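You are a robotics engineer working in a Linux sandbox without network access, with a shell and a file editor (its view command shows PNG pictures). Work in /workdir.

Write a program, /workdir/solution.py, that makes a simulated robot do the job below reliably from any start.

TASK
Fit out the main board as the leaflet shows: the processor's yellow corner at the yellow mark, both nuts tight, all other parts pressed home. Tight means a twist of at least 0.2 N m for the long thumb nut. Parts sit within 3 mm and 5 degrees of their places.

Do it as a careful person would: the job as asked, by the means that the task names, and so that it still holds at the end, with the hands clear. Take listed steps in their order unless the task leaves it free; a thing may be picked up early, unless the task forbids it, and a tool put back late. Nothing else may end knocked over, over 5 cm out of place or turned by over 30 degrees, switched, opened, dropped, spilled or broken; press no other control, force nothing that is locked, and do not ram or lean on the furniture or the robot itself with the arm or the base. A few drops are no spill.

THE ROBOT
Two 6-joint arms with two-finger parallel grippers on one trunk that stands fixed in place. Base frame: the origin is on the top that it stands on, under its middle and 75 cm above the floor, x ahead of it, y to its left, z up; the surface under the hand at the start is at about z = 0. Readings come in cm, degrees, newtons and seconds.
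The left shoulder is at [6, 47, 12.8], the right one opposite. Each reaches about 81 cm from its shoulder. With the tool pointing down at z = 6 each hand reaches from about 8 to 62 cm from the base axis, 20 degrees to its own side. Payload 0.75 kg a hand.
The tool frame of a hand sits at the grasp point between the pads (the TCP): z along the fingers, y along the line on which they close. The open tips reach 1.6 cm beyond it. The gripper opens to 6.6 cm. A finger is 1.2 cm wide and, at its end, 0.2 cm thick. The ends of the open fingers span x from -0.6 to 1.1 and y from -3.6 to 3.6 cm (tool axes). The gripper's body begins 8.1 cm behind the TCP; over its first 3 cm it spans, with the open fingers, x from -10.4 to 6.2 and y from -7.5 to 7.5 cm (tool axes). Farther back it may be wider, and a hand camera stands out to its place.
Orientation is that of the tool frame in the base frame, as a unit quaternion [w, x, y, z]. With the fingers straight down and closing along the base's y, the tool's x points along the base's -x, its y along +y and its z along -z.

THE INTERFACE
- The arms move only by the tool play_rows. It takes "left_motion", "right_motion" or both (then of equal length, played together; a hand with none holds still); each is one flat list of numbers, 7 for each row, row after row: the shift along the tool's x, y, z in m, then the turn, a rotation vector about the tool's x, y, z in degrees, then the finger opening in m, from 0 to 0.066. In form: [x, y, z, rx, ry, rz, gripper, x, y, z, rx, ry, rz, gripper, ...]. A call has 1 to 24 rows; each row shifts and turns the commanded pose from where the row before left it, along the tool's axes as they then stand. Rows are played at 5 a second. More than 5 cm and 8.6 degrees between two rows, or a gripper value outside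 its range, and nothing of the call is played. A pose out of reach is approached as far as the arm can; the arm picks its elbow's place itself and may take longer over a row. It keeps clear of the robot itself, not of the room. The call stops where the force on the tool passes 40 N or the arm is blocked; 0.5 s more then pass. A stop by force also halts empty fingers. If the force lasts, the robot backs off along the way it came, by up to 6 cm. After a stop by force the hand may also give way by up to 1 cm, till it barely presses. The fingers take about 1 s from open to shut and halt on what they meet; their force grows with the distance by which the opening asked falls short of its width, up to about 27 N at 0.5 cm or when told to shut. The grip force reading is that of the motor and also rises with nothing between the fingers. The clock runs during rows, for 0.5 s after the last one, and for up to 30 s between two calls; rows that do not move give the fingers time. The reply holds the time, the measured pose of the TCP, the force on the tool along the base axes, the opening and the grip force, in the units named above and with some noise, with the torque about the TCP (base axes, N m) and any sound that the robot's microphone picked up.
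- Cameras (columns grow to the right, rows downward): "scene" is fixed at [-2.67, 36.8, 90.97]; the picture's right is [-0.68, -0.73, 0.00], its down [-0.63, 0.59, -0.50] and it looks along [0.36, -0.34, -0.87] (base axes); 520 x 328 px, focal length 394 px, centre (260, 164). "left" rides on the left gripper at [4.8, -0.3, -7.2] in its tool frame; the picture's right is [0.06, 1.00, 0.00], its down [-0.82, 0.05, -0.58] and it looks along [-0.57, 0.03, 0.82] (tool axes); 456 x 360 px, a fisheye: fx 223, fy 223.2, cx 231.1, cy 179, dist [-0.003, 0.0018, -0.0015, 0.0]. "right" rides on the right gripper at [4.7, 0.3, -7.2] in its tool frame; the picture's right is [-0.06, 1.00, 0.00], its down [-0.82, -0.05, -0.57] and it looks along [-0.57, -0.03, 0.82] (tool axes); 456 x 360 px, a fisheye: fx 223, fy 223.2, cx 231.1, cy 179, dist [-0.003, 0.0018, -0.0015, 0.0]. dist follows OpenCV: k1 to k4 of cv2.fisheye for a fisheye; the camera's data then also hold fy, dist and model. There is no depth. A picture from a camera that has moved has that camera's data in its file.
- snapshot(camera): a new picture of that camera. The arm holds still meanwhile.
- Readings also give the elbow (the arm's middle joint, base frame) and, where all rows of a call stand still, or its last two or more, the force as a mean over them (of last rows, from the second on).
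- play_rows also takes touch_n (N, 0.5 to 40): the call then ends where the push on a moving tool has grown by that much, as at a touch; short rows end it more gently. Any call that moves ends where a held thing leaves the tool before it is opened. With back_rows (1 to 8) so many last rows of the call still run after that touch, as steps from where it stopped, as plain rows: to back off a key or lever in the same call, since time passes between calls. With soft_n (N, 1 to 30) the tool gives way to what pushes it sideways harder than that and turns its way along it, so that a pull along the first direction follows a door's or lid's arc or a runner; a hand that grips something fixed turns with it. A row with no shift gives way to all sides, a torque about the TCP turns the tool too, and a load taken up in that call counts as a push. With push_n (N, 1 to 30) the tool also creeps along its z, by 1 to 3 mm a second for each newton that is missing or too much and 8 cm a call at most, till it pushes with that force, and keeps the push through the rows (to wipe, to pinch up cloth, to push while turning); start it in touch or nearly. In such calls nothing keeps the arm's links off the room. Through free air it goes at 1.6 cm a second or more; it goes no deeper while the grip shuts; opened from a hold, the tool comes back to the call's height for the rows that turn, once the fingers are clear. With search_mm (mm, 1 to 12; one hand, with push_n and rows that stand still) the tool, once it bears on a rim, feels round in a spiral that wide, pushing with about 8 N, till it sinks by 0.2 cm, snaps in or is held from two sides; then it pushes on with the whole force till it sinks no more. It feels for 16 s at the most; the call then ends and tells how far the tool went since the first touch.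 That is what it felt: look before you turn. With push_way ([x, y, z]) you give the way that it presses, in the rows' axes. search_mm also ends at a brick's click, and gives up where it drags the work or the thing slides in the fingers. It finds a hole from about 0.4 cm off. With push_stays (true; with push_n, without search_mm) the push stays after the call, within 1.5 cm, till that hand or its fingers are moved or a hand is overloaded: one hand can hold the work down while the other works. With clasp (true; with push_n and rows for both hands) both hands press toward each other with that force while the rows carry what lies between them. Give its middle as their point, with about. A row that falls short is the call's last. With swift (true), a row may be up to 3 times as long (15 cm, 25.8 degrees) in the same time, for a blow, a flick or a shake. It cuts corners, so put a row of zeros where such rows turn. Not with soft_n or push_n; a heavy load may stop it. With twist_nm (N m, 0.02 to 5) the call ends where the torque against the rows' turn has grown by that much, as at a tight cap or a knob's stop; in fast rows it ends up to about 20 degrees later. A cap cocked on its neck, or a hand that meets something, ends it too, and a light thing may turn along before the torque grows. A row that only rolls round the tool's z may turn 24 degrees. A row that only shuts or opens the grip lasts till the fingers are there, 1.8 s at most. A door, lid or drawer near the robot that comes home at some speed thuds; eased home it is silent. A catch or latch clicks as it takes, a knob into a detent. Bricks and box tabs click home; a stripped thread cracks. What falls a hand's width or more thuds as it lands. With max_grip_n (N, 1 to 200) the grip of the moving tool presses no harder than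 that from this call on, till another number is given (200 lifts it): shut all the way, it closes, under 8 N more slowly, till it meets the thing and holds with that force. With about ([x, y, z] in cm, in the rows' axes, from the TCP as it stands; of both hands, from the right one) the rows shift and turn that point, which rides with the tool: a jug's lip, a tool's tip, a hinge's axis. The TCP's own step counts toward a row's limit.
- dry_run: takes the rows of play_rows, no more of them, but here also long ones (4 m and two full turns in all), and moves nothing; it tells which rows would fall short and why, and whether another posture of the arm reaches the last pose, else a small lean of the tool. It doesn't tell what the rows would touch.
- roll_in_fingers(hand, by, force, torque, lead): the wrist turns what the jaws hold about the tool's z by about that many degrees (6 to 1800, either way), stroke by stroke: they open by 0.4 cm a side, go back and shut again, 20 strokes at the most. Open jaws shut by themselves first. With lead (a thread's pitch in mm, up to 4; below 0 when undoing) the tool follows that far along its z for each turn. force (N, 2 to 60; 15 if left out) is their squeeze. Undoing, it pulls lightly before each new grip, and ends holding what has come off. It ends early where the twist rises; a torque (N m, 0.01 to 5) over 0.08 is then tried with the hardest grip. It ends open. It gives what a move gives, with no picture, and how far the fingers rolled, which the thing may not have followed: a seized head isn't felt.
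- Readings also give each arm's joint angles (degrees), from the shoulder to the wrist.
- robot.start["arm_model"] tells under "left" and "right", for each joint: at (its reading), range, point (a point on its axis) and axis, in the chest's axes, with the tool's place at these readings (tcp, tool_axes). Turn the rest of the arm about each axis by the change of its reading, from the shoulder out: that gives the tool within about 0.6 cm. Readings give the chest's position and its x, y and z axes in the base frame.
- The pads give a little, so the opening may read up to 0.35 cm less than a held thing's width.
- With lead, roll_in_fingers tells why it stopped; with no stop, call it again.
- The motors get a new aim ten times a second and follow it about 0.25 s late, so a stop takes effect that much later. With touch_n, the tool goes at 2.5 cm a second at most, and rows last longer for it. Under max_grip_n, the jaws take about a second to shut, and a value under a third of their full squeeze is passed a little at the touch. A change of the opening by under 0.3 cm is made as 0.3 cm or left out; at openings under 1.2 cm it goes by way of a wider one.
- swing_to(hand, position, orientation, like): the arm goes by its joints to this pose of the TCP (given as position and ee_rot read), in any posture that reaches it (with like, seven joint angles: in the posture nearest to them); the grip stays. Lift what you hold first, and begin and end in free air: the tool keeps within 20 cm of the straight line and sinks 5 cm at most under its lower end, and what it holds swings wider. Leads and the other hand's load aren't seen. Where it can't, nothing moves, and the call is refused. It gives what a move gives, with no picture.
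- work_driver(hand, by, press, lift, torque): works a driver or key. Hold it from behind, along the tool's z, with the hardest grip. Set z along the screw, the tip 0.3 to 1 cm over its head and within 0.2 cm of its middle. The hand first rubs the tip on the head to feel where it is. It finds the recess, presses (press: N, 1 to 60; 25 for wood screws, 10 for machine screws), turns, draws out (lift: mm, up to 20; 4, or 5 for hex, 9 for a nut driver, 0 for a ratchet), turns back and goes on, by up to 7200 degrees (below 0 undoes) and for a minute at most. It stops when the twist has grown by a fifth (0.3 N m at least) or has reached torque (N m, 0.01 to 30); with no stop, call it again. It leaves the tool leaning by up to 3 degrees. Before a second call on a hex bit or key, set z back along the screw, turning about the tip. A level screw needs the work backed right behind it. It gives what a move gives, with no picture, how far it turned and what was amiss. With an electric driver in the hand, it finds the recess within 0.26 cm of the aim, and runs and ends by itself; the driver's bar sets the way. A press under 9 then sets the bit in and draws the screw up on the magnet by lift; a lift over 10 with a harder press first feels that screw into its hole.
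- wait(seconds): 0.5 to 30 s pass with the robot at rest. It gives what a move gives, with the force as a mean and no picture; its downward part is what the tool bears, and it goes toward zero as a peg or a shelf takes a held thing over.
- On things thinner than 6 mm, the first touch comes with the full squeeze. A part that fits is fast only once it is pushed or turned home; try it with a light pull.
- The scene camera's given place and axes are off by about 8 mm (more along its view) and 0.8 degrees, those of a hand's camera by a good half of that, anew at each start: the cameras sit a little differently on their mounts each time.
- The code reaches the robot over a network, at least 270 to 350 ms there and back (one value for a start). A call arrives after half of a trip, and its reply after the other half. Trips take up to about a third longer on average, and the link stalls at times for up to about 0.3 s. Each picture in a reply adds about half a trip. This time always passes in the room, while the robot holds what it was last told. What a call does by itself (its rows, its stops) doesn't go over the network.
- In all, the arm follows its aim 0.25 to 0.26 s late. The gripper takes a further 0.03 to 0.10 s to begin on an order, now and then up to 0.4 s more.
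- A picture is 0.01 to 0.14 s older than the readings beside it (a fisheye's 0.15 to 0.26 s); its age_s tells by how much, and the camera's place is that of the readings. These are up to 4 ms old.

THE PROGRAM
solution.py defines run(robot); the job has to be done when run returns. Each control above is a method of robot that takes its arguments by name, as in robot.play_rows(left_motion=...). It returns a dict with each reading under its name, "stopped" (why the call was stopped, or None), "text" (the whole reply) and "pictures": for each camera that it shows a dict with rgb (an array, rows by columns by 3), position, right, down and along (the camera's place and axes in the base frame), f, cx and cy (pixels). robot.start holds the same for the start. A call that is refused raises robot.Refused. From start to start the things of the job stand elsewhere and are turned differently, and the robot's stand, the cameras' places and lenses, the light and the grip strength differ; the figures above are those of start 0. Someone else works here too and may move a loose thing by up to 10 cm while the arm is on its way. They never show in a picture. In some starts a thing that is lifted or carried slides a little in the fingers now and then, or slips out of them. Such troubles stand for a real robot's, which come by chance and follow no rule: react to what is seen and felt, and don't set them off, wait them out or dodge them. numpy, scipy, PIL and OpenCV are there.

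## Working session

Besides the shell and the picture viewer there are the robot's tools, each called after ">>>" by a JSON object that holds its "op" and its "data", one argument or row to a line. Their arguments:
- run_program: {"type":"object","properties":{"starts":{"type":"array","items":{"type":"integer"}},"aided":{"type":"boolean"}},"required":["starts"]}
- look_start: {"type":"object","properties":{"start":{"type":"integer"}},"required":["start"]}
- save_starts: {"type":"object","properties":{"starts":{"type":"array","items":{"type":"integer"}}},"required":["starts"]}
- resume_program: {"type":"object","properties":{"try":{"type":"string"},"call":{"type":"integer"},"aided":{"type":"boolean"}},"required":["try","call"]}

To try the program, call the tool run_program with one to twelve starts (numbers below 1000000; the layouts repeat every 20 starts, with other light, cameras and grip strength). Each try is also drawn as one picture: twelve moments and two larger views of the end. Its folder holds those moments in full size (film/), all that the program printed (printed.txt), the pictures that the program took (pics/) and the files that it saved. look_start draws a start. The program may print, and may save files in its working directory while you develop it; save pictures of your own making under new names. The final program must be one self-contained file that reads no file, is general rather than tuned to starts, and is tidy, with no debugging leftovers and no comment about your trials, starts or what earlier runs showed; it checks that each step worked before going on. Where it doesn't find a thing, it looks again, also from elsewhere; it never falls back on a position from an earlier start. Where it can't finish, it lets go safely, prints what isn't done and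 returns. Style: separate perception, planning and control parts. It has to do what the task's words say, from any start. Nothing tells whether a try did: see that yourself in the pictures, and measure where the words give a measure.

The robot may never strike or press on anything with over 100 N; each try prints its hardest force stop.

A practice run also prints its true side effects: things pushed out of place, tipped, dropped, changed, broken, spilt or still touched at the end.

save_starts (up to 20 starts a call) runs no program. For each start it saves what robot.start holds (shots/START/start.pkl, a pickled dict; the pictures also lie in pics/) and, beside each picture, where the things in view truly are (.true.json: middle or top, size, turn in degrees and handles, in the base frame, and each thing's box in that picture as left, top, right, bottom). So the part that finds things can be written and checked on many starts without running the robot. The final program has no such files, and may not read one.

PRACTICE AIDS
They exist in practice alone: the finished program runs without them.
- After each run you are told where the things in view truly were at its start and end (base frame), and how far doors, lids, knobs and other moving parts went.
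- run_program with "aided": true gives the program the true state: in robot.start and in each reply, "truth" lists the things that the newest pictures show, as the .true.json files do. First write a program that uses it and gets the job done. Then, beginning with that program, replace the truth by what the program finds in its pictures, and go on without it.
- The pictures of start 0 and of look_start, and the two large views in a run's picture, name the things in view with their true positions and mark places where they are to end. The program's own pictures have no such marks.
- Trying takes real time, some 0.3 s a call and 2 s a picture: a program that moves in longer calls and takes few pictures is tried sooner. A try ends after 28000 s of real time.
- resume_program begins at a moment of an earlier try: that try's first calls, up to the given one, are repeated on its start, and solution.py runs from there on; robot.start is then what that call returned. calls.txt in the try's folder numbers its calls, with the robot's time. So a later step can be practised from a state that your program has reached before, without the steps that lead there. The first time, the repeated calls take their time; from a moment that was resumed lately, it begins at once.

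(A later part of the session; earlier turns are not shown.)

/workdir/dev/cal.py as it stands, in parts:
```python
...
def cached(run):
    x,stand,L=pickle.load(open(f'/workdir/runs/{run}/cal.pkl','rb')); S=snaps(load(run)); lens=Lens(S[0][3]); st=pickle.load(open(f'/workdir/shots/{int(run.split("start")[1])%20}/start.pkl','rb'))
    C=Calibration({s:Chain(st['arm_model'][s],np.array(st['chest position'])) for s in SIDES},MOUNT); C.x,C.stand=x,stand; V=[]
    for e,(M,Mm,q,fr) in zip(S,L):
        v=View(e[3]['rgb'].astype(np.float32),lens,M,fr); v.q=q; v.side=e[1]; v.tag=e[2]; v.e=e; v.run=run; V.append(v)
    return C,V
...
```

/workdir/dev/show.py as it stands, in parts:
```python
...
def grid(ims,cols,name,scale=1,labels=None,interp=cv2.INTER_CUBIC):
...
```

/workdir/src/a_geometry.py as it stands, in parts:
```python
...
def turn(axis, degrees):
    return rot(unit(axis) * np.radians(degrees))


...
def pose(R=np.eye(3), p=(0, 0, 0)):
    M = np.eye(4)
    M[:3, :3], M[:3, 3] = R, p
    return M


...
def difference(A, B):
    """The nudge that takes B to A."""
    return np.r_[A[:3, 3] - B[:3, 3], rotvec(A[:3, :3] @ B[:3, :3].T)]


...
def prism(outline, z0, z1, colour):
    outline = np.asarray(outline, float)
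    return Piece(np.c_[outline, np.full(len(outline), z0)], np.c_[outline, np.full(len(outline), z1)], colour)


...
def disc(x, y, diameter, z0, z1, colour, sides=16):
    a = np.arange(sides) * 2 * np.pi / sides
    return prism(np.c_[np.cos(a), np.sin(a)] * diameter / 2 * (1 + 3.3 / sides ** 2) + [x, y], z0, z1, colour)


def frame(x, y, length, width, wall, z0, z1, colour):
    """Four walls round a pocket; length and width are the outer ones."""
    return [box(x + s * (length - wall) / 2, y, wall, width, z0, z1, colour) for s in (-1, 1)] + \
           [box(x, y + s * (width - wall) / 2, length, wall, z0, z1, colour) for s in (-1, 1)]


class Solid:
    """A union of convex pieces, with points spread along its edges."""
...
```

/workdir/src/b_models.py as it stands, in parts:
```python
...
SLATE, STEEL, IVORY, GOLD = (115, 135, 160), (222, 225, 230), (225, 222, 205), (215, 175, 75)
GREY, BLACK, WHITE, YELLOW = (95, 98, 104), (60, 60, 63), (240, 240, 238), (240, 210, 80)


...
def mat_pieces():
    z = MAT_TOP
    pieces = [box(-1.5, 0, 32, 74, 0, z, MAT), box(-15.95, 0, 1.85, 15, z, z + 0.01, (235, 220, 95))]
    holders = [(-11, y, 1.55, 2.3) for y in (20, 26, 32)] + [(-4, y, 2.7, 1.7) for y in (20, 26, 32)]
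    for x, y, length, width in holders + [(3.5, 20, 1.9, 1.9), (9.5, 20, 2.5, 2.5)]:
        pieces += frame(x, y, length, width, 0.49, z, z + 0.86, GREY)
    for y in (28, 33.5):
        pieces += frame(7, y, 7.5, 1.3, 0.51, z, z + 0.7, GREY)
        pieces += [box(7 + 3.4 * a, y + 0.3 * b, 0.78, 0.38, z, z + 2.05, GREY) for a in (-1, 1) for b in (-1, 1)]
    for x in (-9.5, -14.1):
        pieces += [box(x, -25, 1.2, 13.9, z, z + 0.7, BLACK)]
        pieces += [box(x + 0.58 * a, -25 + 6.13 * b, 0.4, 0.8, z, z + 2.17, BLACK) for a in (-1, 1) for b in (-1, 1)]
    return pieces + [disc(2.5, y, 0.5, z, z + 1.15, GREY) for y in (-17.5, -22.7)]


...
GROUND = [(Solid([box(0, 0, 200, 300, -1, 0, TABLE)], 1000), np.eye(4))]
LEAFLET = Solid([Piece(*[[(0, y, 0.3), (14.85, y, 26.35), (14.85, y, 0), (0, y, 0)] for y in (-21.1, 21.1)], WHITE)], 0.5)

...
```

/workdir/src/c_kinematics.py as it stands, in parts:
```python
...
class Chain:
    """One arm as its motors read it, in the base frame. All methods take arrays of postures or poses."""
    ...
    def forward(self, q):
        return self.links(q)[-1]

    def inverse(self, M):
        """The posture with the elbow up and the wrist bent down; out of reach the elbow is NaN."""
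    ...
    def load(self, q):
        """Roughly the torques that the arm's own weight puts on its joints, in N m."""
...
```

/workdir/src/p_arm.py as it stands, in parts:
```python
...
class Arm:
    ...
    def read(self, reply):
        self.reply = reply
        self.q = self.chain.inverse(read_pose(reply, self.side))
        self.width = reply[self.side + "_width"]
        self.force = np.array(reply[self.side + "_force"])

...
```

```bash
cd /workdir; cat > dev/t8.py <<'E'
import sys; sys.path.insert(0,'/workdir/dev')
from eng import *
np.set_printoptions(precision=2,suppress=True,linewidth=200,formatter={'float':lambda v:f'{v:5.2f}'})
for run in ('005_start0',):
  log=load(run)
  L=[e for e in log if e[0]=='stair']
  for _,a,q,F in L: print(np.degrees(a-L[0][1]),np.degrees(a-q),F)
E
python3 dev/t8.py; cat dev/base.py | sed -n 1,106p
```

```text
[ 0.00  0.00  0.00  0.00  0.00  0.00] [-0.10  0.75  0.16  0.15  0.08 -0.13] [ 0.70  0.10  3.20]
[ 0.08  0.25  0.25  0.25  0.25  0.25] [-0.07  0.34  0.46  0.12 -0.05 -0.07] [-2.20  1.90  1.50]
[ 0.15  0.50  0.50  0.50  0.50  0.50] [ 0.04  0.30  0.63  0.32 -0.15 -0.35] [-1.50  1.30  1.90]
[ 0.23  0.75  0.75  0.75  0.75  0.75] [ 0.13  0.35  0.35  0.18  0.07 -0.08] [-1.20  1.90  1.20]
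[ 0.30  1.00  1.00  1.00  1.00  1.00] [ 0.21  0.45  0.37  0.12  0.20  0.15] [-1.30  0.10  2.70]
[ 0.38  1.25  1.25  1.25  1.25  1.25] [ 0.25  0.38  0.55  0.06  0.02  0.11] [ 0.20 -0.60  3.20]
[ 0.45  1.50  1.50  1.50  1.50  1.50] [ 0.16  0.50  0.41  0.32  0.15  0.08] [-0.10 -0.80  2.90]
[ 0.53  1.75  1.75  1.75  1.75  1.75] [ 0.17  0.37  0.51  0.08  0.11 -0.04] [ 0.90 -1.70  2.50]
[ 0.45  1.50  1.50  1.50  1.50  1.50] [ 0.14  0.12  0.24 -0.24 -0.06  0.23] [ 2.40 -0.50  2.00]
[ 0.38  1.25  1.25  1.25  1.25  1.25] [ 0.02 -0.13  0.00 -0.07 -0.22 -0.07] [-1.70  2.70 -1.40]
[ 0.30  1.00  1.00  1.00  1.00  1.00] [-0.03 -0.39 -0.00  0.11 -0.44  0.04] [-1.30  2.00 -3.80]
[ 0.23  0.75  0.75  0.75  0.75  0.75] [-0.02 -0.65 -0.15 -0.07 -0.39 -0.03] [ 1.70 -1.00 -5.30]
[ 0.15  0.50  0.50  0.50  0.50  0.50] [-0.11 -0.44 -0.39 -0.02 -0.12 -0.16] [ 2.60 -3.70 -3.80]
[ 0.08  0.25  0.25  0.25  0.25  0.25] [-0.12 -0.64 -0.51  0.04 -0.05 -0.32] [ 0.50 -0.90 -5.20]
[ 0.00  0.00  0.00  0.00  0.00  0.00] [-0.07 -0.64 -0.45 -0.07 -0.05 -0.03] [ 2.80 -2.30 -4.70]
[-0.08 -0.25 -0.25 -0.25 -0.25 -0.25] [-0.12 -0.43 -0.42 -0.02 -0.20 -0.23] [ 0.30 -0.80 -5.00]
[-0.15 -0.50 -0.50 -0.50 -0.50 -0.50] [-0.10 -0.65 -0.16 -0.05 -0.41  0.12] [ 1.70 -2.60 -3.10]
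[-0.23 -0.75 -0.75 -0.75 -0.75 -0.75] [-0.21 -0.78 -0.16  0.08 -0.29 -0.26] [ 4.00 -3.90 -1.80]
[-0.30 -1.00 -1.00 -1.00 -1.00 -1.00] [-0.16 -0.73 -0.11  0.10 -0.14 -0.35] [ 3.20 -3.40 -3.10]
[-0.38 -1.25 -1.25 -1.25 -1.25 -1.25] [-0.11 -0.86 -0.15 -0.02 -0.39 -0.05] [ 2.30 -1.00 -5.20]
[-0.38 -1.25 -1.25 -1.25 -1.25 -1.25] [-0.07 -0.73 -0.04 -0.04 -0.30 -0.00] [ 1.40 -0.90 -5.10]
[-0.38 -1.25 -1.25 -1.25 -1.25 -1.25] [-0.08 -0.71  0.17  0.04 -0.44 -0.04] [ 2.10 -0.30 -3.70]
[-0.30 -1.00 -1.00 -1.00 -1.00 -1.00] [ 0.01 -0.36  0.33  0.27  0.12 -0.23] [ 1.90 -4.00 -0.30]
[-0.23 -0.75 -0.75 -0.75 -0.75 -0.75] [ 0.06 -0.12  0.55  0.13 -0.02 -0.01] [ 1.30 -2.00  0.70]
[-0.15 -0.50 -0.50 -0.50 -0.50 -0.50] [-0.03  0.07  0.59  0.43 -0.15  0.07] [ 2.10 -3.00  2.60]
[-0.08 -0.25 -0.25 -0.25 -0.25 -0.25] [ 0.14  0.32  0.27  0.21  0.15  0.08] [ 1.40 -2.90  3.10]
[ 0.00  0.00  0.00  0.00  0.00  0.00] [ 0.11  0.59  0.15  0.06  0.33  0.22] [-0.30  1.20  2.60]
[ 0.08  0.25  0.25  0.25  0.25  0.25] [ 0.16  0.39  0.46  0.03 -0.02  0.07] [-0.40  0.90  2.50]
[ 0.15  0.50  0.50  0.50  0.50  0.50] [-0.06  0.48  0.36  0.22  0.17 -0.07] [ 0.00 -0.30  2.30]
[ 0.23  0.75  0.75  0.75  0.75  0.75] [ 0.03  0.49  0.34  0.16  0.27 -0.06] [ 0.60 -0.70  2.70]
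[ 0.30  1.00  1.00  1.00  1.00  1.00] [ 0.14  0.40  0.33  0.03  0.37  0.22] [-0.30  0.00  2.60]
[ 0.38  1.25  1.25  1.25  1.25  1.25] [ 0.16  0.33  0.34  0.05  0.29  0.14] [-1.20  0.70  1.60]
import numpy as np, time, pickle, os
from scipy.spatial.transform import Rotation as Rot
def q2R(q): return Rot.from_quat([q[1],q[2],q[3],q[0]]).as_matrix()
def R2q(R):
    q=Rot.from_matrix(R).as_quat(); return [float(q[3]),float(q[0]),float(q[1]),float(q[2])]
DOWN=np.diag([-1.,1,-1])
def rot(v):
    v=np.asarray(v,float); a=np.linalg.norm(v)
    if a<1e-12: return np.eye(3)
    k=v/a; K=np.array([[0,-k[2],k[1]],[k[2],0,-k[0]],[-k[1],k[0],0]])
    return np.eye(3)+np.sin(a)*K+(1-np.cos(a))*K@K
def logR(R): return Rot.from_matrix(R).as_rotvec()
def rx(d): return rot([np.radians(d),0,0])
def ry(d): return rot([0,np.radians(d),0])
def rz(d): return rot([0,0,np.radians(d)])
def T(R=np.eye(3),p=(0,0,0)):
    M=np.eye(4); M[:3,:3]=R; M[:3,3]=p; return M
def inv(M):
    return T(M[:3,:3].T,-M[:3,:3].T@M[:3,3])
IDX=[0,1,3,4,5,6]
class Chain:
    def __init__(s,m,chest):
        s.at=np.radians(np.array(m['at'])[IDX]); s.rng=np.radians(np.array(m['range'])[IDX])
        s.pt=np.array(m['point'])[IDX]+chest; s.ax=np.array(m['axis'])[IDX]; s.ax/=np.linalg.norm(s.ax,axis=1)[:,None]
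        s.M=T(Rot.from_matrix(np.array(m['tool_axes']).T).as_matrix(),np.array(m['tcp'])+chest)
    def fk(s,q,jac=False):
        A=np.eye(4); P=[];W=[]
        for i in range(6):
            P.append(A[:3,:3]@s.pt[i]+A[:3,3]); W.append(A[:3,:3]@s.ax[i])
            R=rot(s.ax[i]*(q[i]-s.at[i])); A=A@T(R,s.pt[i]-R@s.pt[i])
        M=A@s.M
        if not jac: return M
        P=np.array(P);W=np.array(W)
        return M,np.vstack([np.cross(W,M[:3,3]-P).T,W.T]),P
    def ik(s,M,q0,it=60):
        q=np.array(q0,float)
        for _ in range(it):
            C,J,_p=s.fk(q,True)
            e=np.r_[M[:3,3]-C[:3,3],20*logR(M[:3,:3]@C[:3,:3].T)]
            if np.linalg.norm(e)<1e-3: break
            J[3:]*=20
            d=np.linalg.solve(J.T@J+0.3*np.eye(6),J.T@e)
            d*=min(1,0.4/np.abs(d).max()); q=np.clip(q+d,s.rng[:,0],s.rng[:,1])
        return q,np.linalg.norm(e)
class Arm:
    def __init__(s,robot,side,log):
        s.robot=robot;s.side=side;s.log=log
        s.chain=Chain(robot.start['arm_model'][side],np.array(robot.start['chest position'])) if 'arm_model' in robot.start else Chain(pickle.load(open('/workdir/shots/0/start.pkl','rb'))['arm_model'][side],np.array([0,0,12.79]))
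        s.upd(robot.start); s.cmd=s.pose.copy(); s.grip=0.066
    def upd(s,r):
        s.r=r; k=s.side
        s.pose=T(q2R(r[k+'_ee_rot']),r[k+'_position']); s.q=np.radians(np.array(r[k+'_joint angles'])[IDX])
        s.force=np.array(r[k+'_force']); s.width=r[k+'_width']
    def rows(s,A,B,step=3.,turn=8.,grip=None):
        n=max(1,int(np.ceil(np.linalg.norm(B[:3,3]-A[:3,3])/step)),int(np.ceil(np.degrees(np.linalg.norm(logR(A[:3,:3].T@B[:3,:3])))/turn)))
        w=logR(A[:3,:3].T@B[:3,:3]); out=[]; P=A
        for i in range(1,n+1):
            Q=T(A[:3,:3]@rot(w*i/n),A[:3,3]+(B[:3,3]-A[:3,3])*i/n); D=inv(P)@Q; P=Q
            out.append([*(D[:3,3]/100),*np.degrees(logR(D[:3,:3])),s.grip])
        return out
    def play(s,rows,**kw):
        for i in range(0,len(rows),24):
            r=s.robot.play_rows(**{s.side+'_motion':[float(x) for row in rows[i:i+24] for x in row]},**kw); s.upd(r)
            s.log.append(('play',s.side,rows[i:i+24],kw,{k:v for k,v in r.items() if k!='pictures'}))
            if r['stopped']: print('STOP',r['stopped']); break
        return r
    def move(s,B,step=3.,**kw):
        r=s.play(s.rows(s.cmd,B,step)+[[0,0,0,0,0,0,s.grip]],**kw); s.cmd=B.copy(); return r
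    def setgrip(s,w,**kw):
        s.grip=w/100; return s.play([[0,0,0,0,0,0,s.grip]]*2,**kw)
    def swing(s,B,like=None):
        kw={} if like is None else {'like':[float(x) for x in np.insert(np.degrees(like),2,0)]}
        r=s.robot.swing_to(hand=s.side,position=[float(x) for x in B[:3,3]],orientation=R2q(B[:3,:3]),**kw); s.upd(r); s.cmd=B.copy()
        s.log.append(('swing',s.side,B,kw,{k:v for k,v in r.items() if k!='pictures'})); return r
    def snap(s,tag=''):
        r=s.robot.snapshot(camera=s.side); p=r['pictures'][s.side]
        s.log.append(('snap',s.side,tag,p,dict(pose=s.pose.copy(),q=s.q.copy(),cmd=s.cmd.copy(),width=s.width,truth=r.get('truth')))); return p
def save(log,name='log.pkl'): pickle.dump(log,open(name,'wb'))
class Cam:
    def __init__(s,p,M=None):
        s.M=T(Rot.from_matrix(np.c_[p['right'],p['down'],p['along']]).as_matrix(),p['position']) if M is None else M
        s.f=np.array([p['f'],p.get('fy',p['f'])]); s.c=np.array([p['cx'],p['cy']]); s.k=p.get('dist'); s.rgb=p.get('rgb')
    def proj_c(s,X):
        X=np.asarray(X,float)
        if s.k is None: return X[...,:2]/X[...,2:]*s.f+s.c
        r=np.hypot(X[...,0],X[...,1])+1e-12; t=np.arctan2(r,X[...,2]); t2=t*t
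        d=t*(1+t2*(s.k[0]+t2*(s.k[1]+t2*(s.k[2]+t2*s.k[3]))))
        return X[...,:2]*(d/r)[...,None]*s.f+s.c
    def proj(s,X): return s.proj_c((np.asarray(X,float)-s.M[:3,3])@s.M[:3,:3])
    def ray_c(s,uv):
        x=(np.asarray(uv,float)-s.c)/s.f
        if s.k is None:
            v=np.concatenate([x,np.ones(x.shape[:-1]+(1,))],-1); return v/np.linalg.norm(v,axis=-1,keepdims=True)
        d=np.linalg.norm(x,axis=-1)+1e-12; t=d.copy()
        for _ in range(4):
            t2=t*t; t=d/(1+t2*(s.k[0]+t2*(s.k[1]+t2*(s.k[2]+t2*s.k[3]))))
        return np.concatenate([x*(np.sin(t)/d)[...,None],np.cos(t)[...,None]],-1)
    def ray(s,uv): return s.ray_c(uv)@s.M[:3,:3].T
    def onz(s,uv,z):
        v=s.ray(uv); return s.M[:3,3]+v*((z-s.M[2,3])/v[...,2])[...,None]
def tri(cams,uvs):
    A=np.zeros((3,3));b=np.zeros(3)
    for c,u in zip(cams,uvs):
        v=c.ray(u);P=np.eye(3)-np.outer(v,v);A+=P;b+=P@c.M[:3,3]
    return np.linalg.solve(A,b)
CAMT={'left':T(rot(np.radians([-28.05,-26.4,83.63])),[4.76,-0.28,-7.17]),'right':T(rot(np.radians([-26.85,-28.52,90.26])),[4.74,0.28,-7.28])}
```

```bash
cd /workdir; cat > dev/t8.py <<'E'
import sys; sys.path.insert(0,'/workdir/dev')
from cal import *
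np.set_printoptions(precision=2,suppress=True,linewidth=200,formatter={'float':lambda v:f'{v:5.2f}'})
run='005_start0'
C,V=cached(run)
D=[];E=[];F=[];G=[]
for v in V:
    c=C.chains[v.side]; e=v.e[4]; qp=c.inverse(e['pose']); qj=e['q']*c.signs
    D.append(np.degrees(qp-v.q)); E.append(np.degrees(qj-v.q)); d=difference(e['pose'],c.forward(v.q)); F.append(np.r_[d[:3]*10,np.degrees(d[3:])])
    d=difference(e['pose'],c.forward(qj)); G.append(np.r_[d[:3]*10,np.degrees(d[3:])])
for n,A in (('pose-cam',D),('joints-cam',E),('pose vs cam mm/deg',F),('pose vs joints',G)):
    A=np.array(A); 
    for s in SIDES:
        m=np.array([v.side==s for v in V]); print(n,s,np.median(A[m],0),A[m].std(0))
log=load(run)
P=[e for e in log if e[0]=='play']
k=[i for i,e in enumerate(P) if len(e[2])==21]
for i in range(k[0]-3,k[-1]+2): r=P[i][4]; print(r['left_position'],r['left_ee_rot'],r['left_joint angles'])
print(P[k[0]][4]['text'])
E
python3 dev/t8.py
```

```text
pose-cam left [-0.01 -0.00  0.02  0.02 -0.02 -0.02] [ 0.03  0.05  0.09  0.07  0.08  0.07]
pose-cam right [-0.02 -0.00  0.01  0.05 -0.01  0.06] [ 0.07  0.11  0.18  0.07  0.09  0.11]
joints-cam left [-0.01  0.00  0.03  0.02 -0.03  0.04] [ 0.03  0.04  0.05  0.09  0.07  0.05]
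joints-cam right [-0.02  0.00 -0.01  0.06  0.01  0.02] [ 0.07  0.10  0.16  0.07  0.07  0.10]
pose vs cam mm/deg left [-0.06 -0.01 -0.14  0.03 -0.00 -0.00] [ 0.18  0.19  0.20  0.05  0.05  0.06]
pose vs cam mm/deg right [-0.11 -0.02 -0.17  0.03 -0.01 -0.07] [ 0.44  0.53  0.30  0.05  0.05  0.04]
pose vs joints left [-0.05 -0.02  0.08  0.01  0.01  0.03] [ 0.23  0.23  0.26  0.07  0.07  0.08]
pose vs joints right [ 0.01  0.07  0.14  0.02 -0.00 -0.05] [ 0.23  0.23  0.30  0.07  0.07  0.05]
[30.05, 19.71, 14.0] [-0.002, -0.004, 1.0, -0.005] [48.3, 3.0, 0.0, 103.5, 0.7, 73.3, 48.6]
[30.11, 19.39, 14.34] [0.002, -0.005, 1.0, -0.013] [48.4, 2.7, 0.0, 103.2, 0.9, 72.9, 48.7]
[30.08, 19.23, 14.53] [0.003, -0.009, 1.0, -0.016] [48.5, 2.6, 0.0, 102.9, 1.0, 72.9, 49.2]
[30.12, 19.16, 14.67] [0.005, -0.009, 1.0, -0.018] [48.6, 2.5, 0.0, 102.8, 1.1, 72.9, 49.2]
[30.14, 19.11, 14.79] [0.005, -0.009, 1.0, -0.019] [48.6, 2.4, 0.0, 102.6, 1.1, 72.9, 49.2]
[30.18, 19.06, 14.81] [0.007, -0.005, 1.0, -0.021] [48.6, 2.4, 0.0, 102.6, 1.1, 72.7, 48.8]
time_s: 205.2
left_position: [30.12, 19.16, 14.67]
left_ee_rot: [0.005, -0.009, 1.0, -0.018]
left_force: [1.4, -0.9, -5.1]
left_mean force: [1.58, -1.51, -5.29]
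left_ft_torque: [0.02, -0.06, -0.04]
left_width: 6.59
left_grip_force: 0.0
left_joint angles: [48.6, 2.5, 0.0, 102.8, 1.1, 72.9, 49.2]
left_elbow: [10.8, 41.61, 42.5]
right_position: [24.88, -32.02, 22.01]
right_ee_rot: [0.001, 0.0, 1.0, 0.004]
right_force: [0.0, -0.1, 0.3]
right_mean force: [-0.01, -0.03, 0.06]
right_ft_torque: [-0.05, 0.05, -0.02]
right_width: 6.59
right_grip_force: 0.0
right_joint angles: [38.2, -22.5, 0.0, 114.1, 0.2, 88.1, 38.2]
right_elbow: [1.31, -50.7, 42.8]
left joints allow a turn about the tool's z of: [220.0, -120.0]
chest position: [0.0, 0.0, 12.79]
chest axes: [[1.0, 0.0, 0.0], [0.0, 1.0, 0.0], [0.0, 0.0, 1.0]]
```

```bash
cd /workdir; cat > dev/t7.py <<'E'
import sys; sys.path.insert(0,'/workdir/dev')
from eng import *
np.set_printoptions(precision=2,suppress=True,linewidth=200,formatter={'float':lambda v:f'{v:5.2f}'})
st=pickle.load(open('/workdir/shots/0/start.pkl','rb'))
for s in (0,1):
  log=pickle.load(open(f'/workdir/runs/007_start{s}/log.pkl','rb'))
  groups=[]
  for e in log:
    if e[1]=='big': groups.append([])
    groups[-1].append(e)
  for g in groups:
    if len(g)<5: continue
    c=Chain(st['arm_model'][g[0][0]],np.array(st['chest position']))
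    L=np.degrees(np.array([e[5]-e[4] for e in g])); D=np.degrees(np.array([e[4]-e[3] for e in g]))
    up=np.array([L[D[:,j]>0.15,j].mean() if (D[:,j]>0.15).any() else np.nan for j in range(6)]); dn=np.array([L[D[:,j]<-0.15,j].mean() if (D[:,j]<-0.15).any() else np.nan for j in range(6)])
    print(s,g[0][0][0],'slack',(up-dn)/2,'mid',(up+dn)/2,'load',c.load(g[0][2])[1:5])
E
python3 dev/t7.py 2>/dev/null
```

```text
0 l slack [ 0.12  0.83  0.30  0.11  0.25  0.16] mid [ 0.05 -0.65  0.23 -0.05 -0.23  0.07] load [ 7.20  3.44 -0.05  0.04]
0 l slack [ 0.07  0.89  0.21  0.08  0.04  0.12] mid [ 0.11 -0.52  0.09  0.11 -0.13 -0.03] load [ 7.02  3.47  0.27  0.12]
0 l slack [ 0.15  0.77  0.39  0.18  0.22  0.23] mid [ 0.06 -0.52  0.00 -0.04 -0.12  0.06] load [ 7.55  3.49 -0.38  0.05]
0 l slack [ 0.12  0.51  0.31  0.07  0.08  0.10] mid [ 0.26 -0.02 -0.04 -0.38 -0.02  0.38] load [ 4.13  3.23 -0.00  0.06]
0 r slack [ 0.10  0.87  0.28  0.10  0.08  0.16] mid [ 0.09 -0.39  0.20  0.05 -0.28  0.00] load [ 7.20  3.44  0.05  0.04]
0 r slack [ 0.09  0.88  0.34  0.06  0.18  0.08] mid [ 0.14 -0.42 -0.02 -0.09 -0.21  0.02] load [ 7.08  3.53 -0.35  0.15]
1 l slack [  nan  0.76  0.41  0.10  0.17  0.16] mid [  nan -0.66  0.27 -0.08 -0.19  0.05] load [ 7.20  3.44 -0.05  0.04]
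1 l slack [ 0.07  0.84  0.48  0.12  0.16  0.15] mid [ 0.05 -0.41 -0.10  0.07 -0.06  0.04] load [ 7.02  3.47  0.27  0.12]
1 l slack [ 0.15  0.86  0.33  0.12  0.22  0.13] mid [ 0.07 -0.81  0.50  0.08 -0.47 -0.07] load [ 7.56  3.49 -0.38  0.05]
1 l slack [ 0.10  0.48  0.48  0.07  0.16  0.01] mid [ 0.08 -0.23  0.10 -0.38 -0.06  0.32] load [ 4.13  3.23 -0.00  0.06]
1 r slack [ 0.08  0.73  0.51  0.10  0.19 -0.01] mid [-0.01 -0.34 -0.07 -0.07 -0.07  0.01] load [ 7.20  3.44  0.05  0.04]
1 r slack [ 0.07  0.75  0.32  0.08  0.11 -0.04] mid [ 0.02 -0.18 -0.17 -0.26 -0.10  0.09] load [ 7.08  3.53 -0.35  0.15]
```

```bash
cd /workdir; cat > dev/t9.py <<'E'
import sys,json; sys.path.insert(0,'/workdir/dev')
from eng import *
import glob
for s in range(20):
    T={}
    for f in glob.glob(f'/workdir/shots/{s}/pics/*.true.json'):
        for t in json.load(open(f))['things']: T[t['name']]=t
    dy=T['processor']['centre'][1]+16.5; o=np.array([37.5,3+dy,0])
    print(s,round(dy,1),[(n[:9],(np.array(t['centre'])-o).round(0).tolist(),t['size'],round(t['yaw'])) for n,t in T.items() if 'shirt' in n])
ims=[cv2.imread(f'/workdir/shots/{s}/pics/000_scene.png')[...,::-1] for s in (1,3,5,6,7,9)]
grid(ims,3,'a')
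E
python3 dev/t9.py; cat dev/show.py
```

```text
0 0.0 []
1 0.0 []
2 0.0 []
3 0.0 []
4 -5.0 []
5 -5.0 []
6 0.0 []
7 0.0 []
8 0.0 []
9 0.0 []
10 0.0 []
11 0.0 []
12 -10.0 []
13 0.0 []
14 -10.0 []
15 0.0 []
16 0.0 []
17 -10.0 []
18 10.0 []
19 -10.0 []
import numpy as np, cv2, pickle
def load(run): return pickle.load(open(f'/workdir/runs/{run}/log.pkl','rb'))
def snaps(log): return [e for e in log if e[0]=='snap']
def grid(ims,cols,name,scale=1,labels=None,interp=cv2.INTER_CUBIC):
    ims=[cv2.resize(np.ascontiguousarray(i),None,fx=scale,fy=scale,interpolation=interp) if scale!=1 else np.ascontiguousarray(i).copy() for i in ims]
    h=max(i.shape[0] for i in ims); w=max(i.shape[1] for i in ims); rows=-(-len(ims)//cols)
    M=np.zeros((rows*h,cols*w,3),np.uint8)
    for k,i in enumerate(ims):
        if i.ndim==2: i=np.dstack([i]*3)
        i=np.clip(i,0,255).astype(np.uint8).copy()
        cv2.putText(i,str(labels[k] if labels else k),(3,13),0,0.45,(255,0,0),1)
        M[k//cols*h:k//cols*h+i.shape[0],k%cols*w:k%cols*w+i.shape[1]]=i
    cv2.imwrite(f'/workdir/v/{name}.png',M[...,::-1])
def lookat(c,X,half=2.0,n=240,up=(0,0,1),interp=cv2.INTER_CUBIC):
    """virtual pinhole crop around X"""
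    X=np.asarray(X,float); a=X-c.M[:3,3]; a/=np.linalg.norm(a); u=np.array(up,float)
    if abs(a@u)>0.97: u=np.array([1.,0,0])
    r=np.cross(a,u); r/=np.linalg.norm(r); d=np.cross(a,r); g=np.linspace(-half,half,n)
    P=X+g[None,:,None]*r+g[:,None,None]*d; uv=c.proj(P).astype(np.float32)
    return cv2.remap(c.rgb,uv[...,0],uv[...,1],interp)
```

View /workdir/v/a.png

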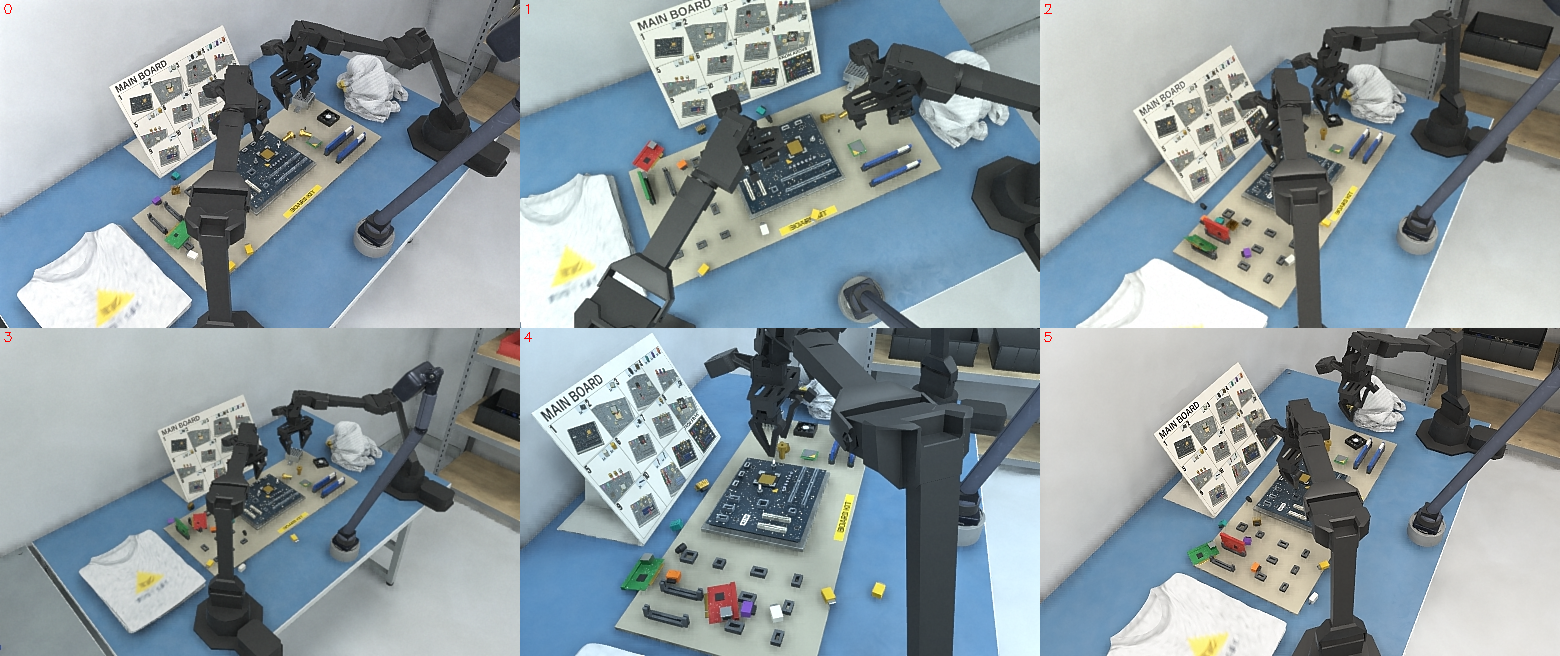

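```bash
cd /workdir; python3 - <<'E'
s=open('src/b_models.py').read()
i=s.index('LEAFLET = '); j=s.index('\n',i)
s=s[:i]+s[j+1:]
s=s.replace('''    return pieces + [disc(2.5, y, 0.5, z, z + 1.15, GREY) for y in (-17.5, -22.7)]''','''    pieces += [box(-3.9, -19.5, 2.4, 2.4, z, z + 0.8, GREY)]
    return pieces + [disc(2.5, y, 0.5, z, z + 1.15, GREY) for y in (-17.5, -22.7)]''')
s+='''

@dataclass(eq=False)
class Kind:
    """A kind of part. Its origin is the middle of its underside, and seated its axes are the kit's.

    grips: where fingers can pinch it, as middle, closing axis and width. turns: how many ways round it fits.
    entry: how far above its seat it first meets its socket. tell: the colour that gives it away."""
    solid: Solid
    tell: tuple
    grips: list
    turns: int
    entry: float

    def symmetries(self):
        return [pose(turn(Z, 360 * k / self.turns)) for k in range(self.turns)]

    def middle(self):
        return (self.solid.low + self.solid.high) / 2


def radial(z, width):
    return [((0, 0, z), turn(Z, a) @ X, width) for a in range(0, 180, 15)]


def module(colour):
    pieces = [box(0, 0, 2.18, 1.32, 0.7, 2.3, colour), box(0, 0, 1.6, 0.58, 0, 0.7, BLACK)]
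    return Kind(Solid(pieces), colour, [((0, 0, 1.55), X, 2.18), ((0, 0, 1.55), Y, 1.32), ((0, 0, 1.15), Z, 2.3)], 2, 0.7)


def plug(colour):
    pieces = [box(0, 0, 1.13, 1.7, 0.68, 3.05, colour), box(0, 0, 0.46, 1.22, 0, 0.68, SILVER)]
    return Kind(Solid(pieces), colour, [((0, 0, 2.0), X, 1.13), ((0, 0, 2.0), Y, 1.7), ((0, 0, 1.52), Z, 3.05)], 2, 0.7)


def card(colour):
    pieces = [box(0, 0, 7.6, 0.15, 0.59, 4.6, colour), box(0, 0, 7.6, 0.78, 4.6, 5.4, colour), box(0, 0, 5.0, 0.15, 0, 0.59, GOLD),
              box(2.9, -0.66, 1.8, 1.18, 2.65, 4.37, SILVER), box(-1.2, -0.12, 1.6, 0.1, 1.77, 3.37, BLACK),
              box(-0.94, 0.12, 1.0, 0.1, 1.7, 2.7, BLACK)]
    grips = [((x, 0, 4.9), Y, 0.78) for x in (-2.8, -1.4, 0, 2.8)] + [((x, 0, 2.7), Z, 5.4) for x in (-1.8, 0, 1.8)]
    grips += [((x, 0, 3.0), Z, 4.81) for x in (-3.25, 3.25)] + [((2.9, -0.65, 3.5), X, 1.8)]
    return Kind(Solid(pieces, 0.2), colour, grips, 1, 0.6)


def processor():
    corner = prism([(-1.56, 1.56), (-1.56, 0.21), (-0.21, 1.56)], 0.17, 0.51, YELLOW)
    pieces = [box(0, 0, 3.8, 3.8, 0, 0.17, GREEN), box(0, 0, 3.14, 3.14, 0.17, 0.5, SILVER), corner]
    return Kind(Solid(pieces), GREEN, [((0, 0, 0.1), axis, 3.8) for axis in (X, Y)], 1, 0.3)


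def beeper():
    pieces = [disc(0, 0, 1.38, 0.68, 2.08, BLACK), box(0, 0, 0.8, 0.8, 0, 0.68, BLACK)]
    return Kind(Solid(pieces, 0.1), BLACK, radial(1.4, 1.38) + [((0, 0, 1.04), Z, 2.08)], 4, 0.7)


def cooler():
    pieces = [box(0, 0, 2.4, 2.4, 0.7, 2.1, BRONZE), box(0, 0, 1.4, 1.4, 0, 0.7, BLACK)]
    return Kind(Solid(pieces), BRONZE, [((0, 0, 1.45), axis, 2.4) for axis in (X, Y)], 4, 0.7)


def heat_sink():
    pieces = frame(0, 0, 6.03, 6.03, 0.28, 2.6, 2.97, STEEL) + [box(0, 0, 6.03, 6.03, 0, 2.6, SILVER), box(0, 0, 1.8, 12, 0, 0.46, STEEL)]
    pieces += [disc(0, y, 0.7, 0, 0.47, GREY, 10) for y in (-5, 5)]
    return Kind(Solid(pieces, 0.25), SILVER, [((0, 0, 1.8), axis, 6.03) for axis in (X, Y)], 2, 1.5)


def nut():
    pieces = [disc(0, 0, 2.4, 2.6, 3.7, BRASS), disc(0, 0, 1.37, 0, 2.6, BRASS), disc(0, 0, 0.6, -0.01, 3.71, (60, 45, 20), 10)]
    return Kind(Solid(pieces), BRASS, radial(3.05, 2.4) + radial(1.7, 1.37), 24, 1.0)


def fan():
    pieces = [box(0, 0, 5.4, 5.4, 0, 1.48, BLACK), disc(0, 0, 1.6, 0.1, 1.49, WHITE)]
    return Kind(Solid(pieces, 0.2), BLACK, [((0, 0, 0.95), axis, 5.4) for axis in (X, Y)], 4, 0.4)


def memory():
    pieces = [box(0, 0, 0.72, 13.25, 0.65, 3.3, BLUE), box(0, 0, 0.15, 13.0, 0, 0.65, GOLD), box(0, -4.21, 0.74, 3.04, 1.8, 3.31, WHITE)]
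    grips = [((0, y, 2.5), X, 0.72) for y in (-3, 0, 3)] + [((0, y, 1.65), Z, 3.3) for y in (-3, 0, 3)]
    return Kind(Solid(pieces, 0.3), BLUE, grips, 1, 0.65)


PROCESSOR, SINK, NUT, FAN, MEMORY, YELLOW_PLUG = processor(), heat_sink(), nut(), fan(), memory(), plug(YELLOW)

# The leaflet's steps in their order: name, kind and seat.
STEPS = [
    ("processor", PROCESSOR, (2.25, -4.49, 3.39)),
    ("beeper", beeper(), (-5.98, 4.74, 3.06)),
    ("chipset cooler", cooler(), (0.44, 4.04, 3.06)),
    ("teal module", module(TEAL), (6.65, 4.06, 3.06)),
    ("purple module", module(PURPLE), (6.65, 7.27, 3.06)),
    ("orange module", module(ORANGE), (6.65, 10.48, 3.06)),
    ("white plug", plug(WHITE), (8.14, -8.19, 3.06)),
    ("first yellow plug", YELLOW_PLUG, (8.14, -4.48, 3.06)),
    ("second yellow plug", YELLOW_PLUG, (8.14, -0.77, 3.06)),
    ("heat sink", SINK, (2.25, -4.49, 3.9)),
    ("first nut", NUT, (2.25, 0.51, 4.36)),
    ("second nut", NUT, (2.25, -9.49, 4.36)),
    ("fan", FAN, (2.25, -4.49, 6.5)),
    ("first memory module", MEMORY, (-4.68, -4.49, 3.06)),
    ("second memory module", MEMORY, (-7.48, -4.49, 3.06)),
    ("red card", card(RED), (-3.48, 7.46, 3.08)),
    ("green card", card(GREEN), (-3.48, 10.47, 3.08)),
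]
'''
s=s.replace('''GREY, BLACK, WHITE, YELLOW = (95, 98, 104), (60, 60, 63), (240, 240, 238), (240, 210, 80)
''','''GREY, BLACK, WHITE, SILVER = (95, 98, 104), (66, 66, 69), (240, 240, 238), (180, 182, 188)
YELLOW, BRASS, BRONZE, ORANGE = (240, 210, 80), (205, 165, 65), (170, 130, 50), (240, 140, 65)
RED, GREEN, TEAL, BLUE, PURPLE = (215, 65, 60), (65, 160, 85), (60, 185, 175), (70, 110, 215), (150, 90, 205)
''')
open('src/b_models.py','w').write(s)
E
cat dev/fing.py; sed -n 1,30p dev/t6.py
```

```text
from cal import *
I=np.eye(4)
def ring(x0,x1,y0,y1,z,s): return [(x0,s*y0,z),(x1,s*y0,z),(x1,s*y1,z),(x0,s*y1,z)]
def finger(P,s): return [Piece(ring(P['b1'],P['f1'],P['i1'],P['o1'],-3,s),ring(P['b0'],P['f0'],P['i0'],P['o0'],P['z'],s),(45,45,47))]
P=dict(b0=-0.15,f0=0.85,i0=0.0,o0=0.12,z=1.6,b1=-2.0,f1=1.5,i1=0.33,o1=1.95)
obs=[]; ims=[]
for run in RUNS+['006_start0']:
    C,V=cached(run); lens=V[0].lens
    disc_=np.linalg.norm(np.dstack(np.meshgrid(np.arange(456),np.arange(360)))-lens.c,axis=-1)<215
    for v in V:
        if v.tag=='finger' and v.e[4]['width']>0.5:
            obs.append((View(v.rgb,lens,C.mount(v.side),disc_),v.e[4]['width']))
oth=[(View(r.astype(np.float32),lens,M,V[60].free),w) for r,M,w in pickle.load(open('other.pkl','rb'))[12:24]]
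import eng
def build(P): return finger(P,1)
def mirror(v):  # mirror the view in y so that one finger model serves both
    F=np.diag([1,-1,1,1.]); return View(v.rgb,v.lens,F@v.pose,v.free)
def ob(L): return [[[vv],shift([0,w/2,0]),[]] for v,w in L for vv in (v,mirror(v))]
for name,L in(('own',obs),('other',oth),('both',obs+oth*4)):
    Q=dict(P); fit_shape(build,Q,ob(L),list(Q),(5,4,3,2,2,2),sig=0.1)
for v,w in obs[::5][:4]+obs[3::10][:2]+oth[:6]:
    S=Solid(finger(Q,1),0.08); S2=Solid(finger(Q,-1),0.08); ims.append(overlay(v,[(S,shift([0,w/2,0])),(S2,shift([0,-w/2,0]))],[],2,[0,0,0],112))
grid(ims,4,'a')
for v,w in obs[::5]:
    S=Solid([Piece(p.corners[:4]+[0,s*w/2,0],p.corners[4:]+[0,s*w/2,0],p.colour) for s in(1,-1) for p in finger(Q,s)],0.1)
    f=fit_pose([v],S,I,[],spread(0.3,0.5),(5,3,2,2)); print(w,round(f.support,2),f.count,f.pose[:3,3].round(3),np.degrees(rotvec(f.pose)).round(2))
from cal import *
import json,collections
D=collections.defaultdict(list)
for s in range(20):
    o=kit_truth(f'start{s}'); seen={}
    for cam in('scene','left','right'):
        for t in json.load(open(f'/workdir/shots/{s}/pics/000_{cam}.true.json'))['things']: seen[(t['name'],tuple(t['centre']))]=t
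    for t in seen.values(): c=np.array(t['centre'])-o; D[t['name']].append(f"{c[0]:.0f},{c[1]:.0f},{c[2]:.1f}/{t['tilt']}"+(f" {t['size']}" if 'shirt' in t['name'] or 'leaf' in t['name'] else ''))
for k,v in D.items():
    if 'memory' in k or k=='processor': continue
    print(k,':',' '.join(v))
C,V=cached('005_start4')
def leaf(P):
    a=np.radians(P['a']*10); u=np.array([np.sin(a),0,np.cos(a)]); n=np.array([np.cos(a),0,-np.sin(a)]); w=P['w']/2
    r=np.array([[0,-w,0],[0,w,0],u*P['l']+[0,w,0],u*P['l']+[0,-w,0]])
    return [Piece(r,r+0.3*n,WHITE)]
ims=[]
for run,M in(('005_start4',pose(turn(Z,0.8),[20.2,7.4,0])),):
    C,V=cached(run); vs=[v for v in V if v.tag in('finger','over','board') and v.e[4]['width']>6]
    P=dict(a=2.5,w=42,l=29.7); ob=[[vs,M,[(KIT,np.eye(4))]+GROUND]]
    fit_shape(leaf,P,ob,list(P),(12,10,8,6,4,3,2,2),sig=2,pose_info=spread([2,2,0.01],[0.01,0.01,5]),spacing=0.4); print(ob[0][1][:3,3],np.degrees(rotvec(ob[0][1])))
    ims+=[overlay(v,[(Solid(leaf(P),0.4),ob[0][1])],GROUND,1) for v in vs[::2][:8]]+[overlay(v,[(Solid(leaf(P),0.4),ob[0][1])],GROUND,1) for v in vs if v.tag=='finger']
grid(ims,4,'a')
```

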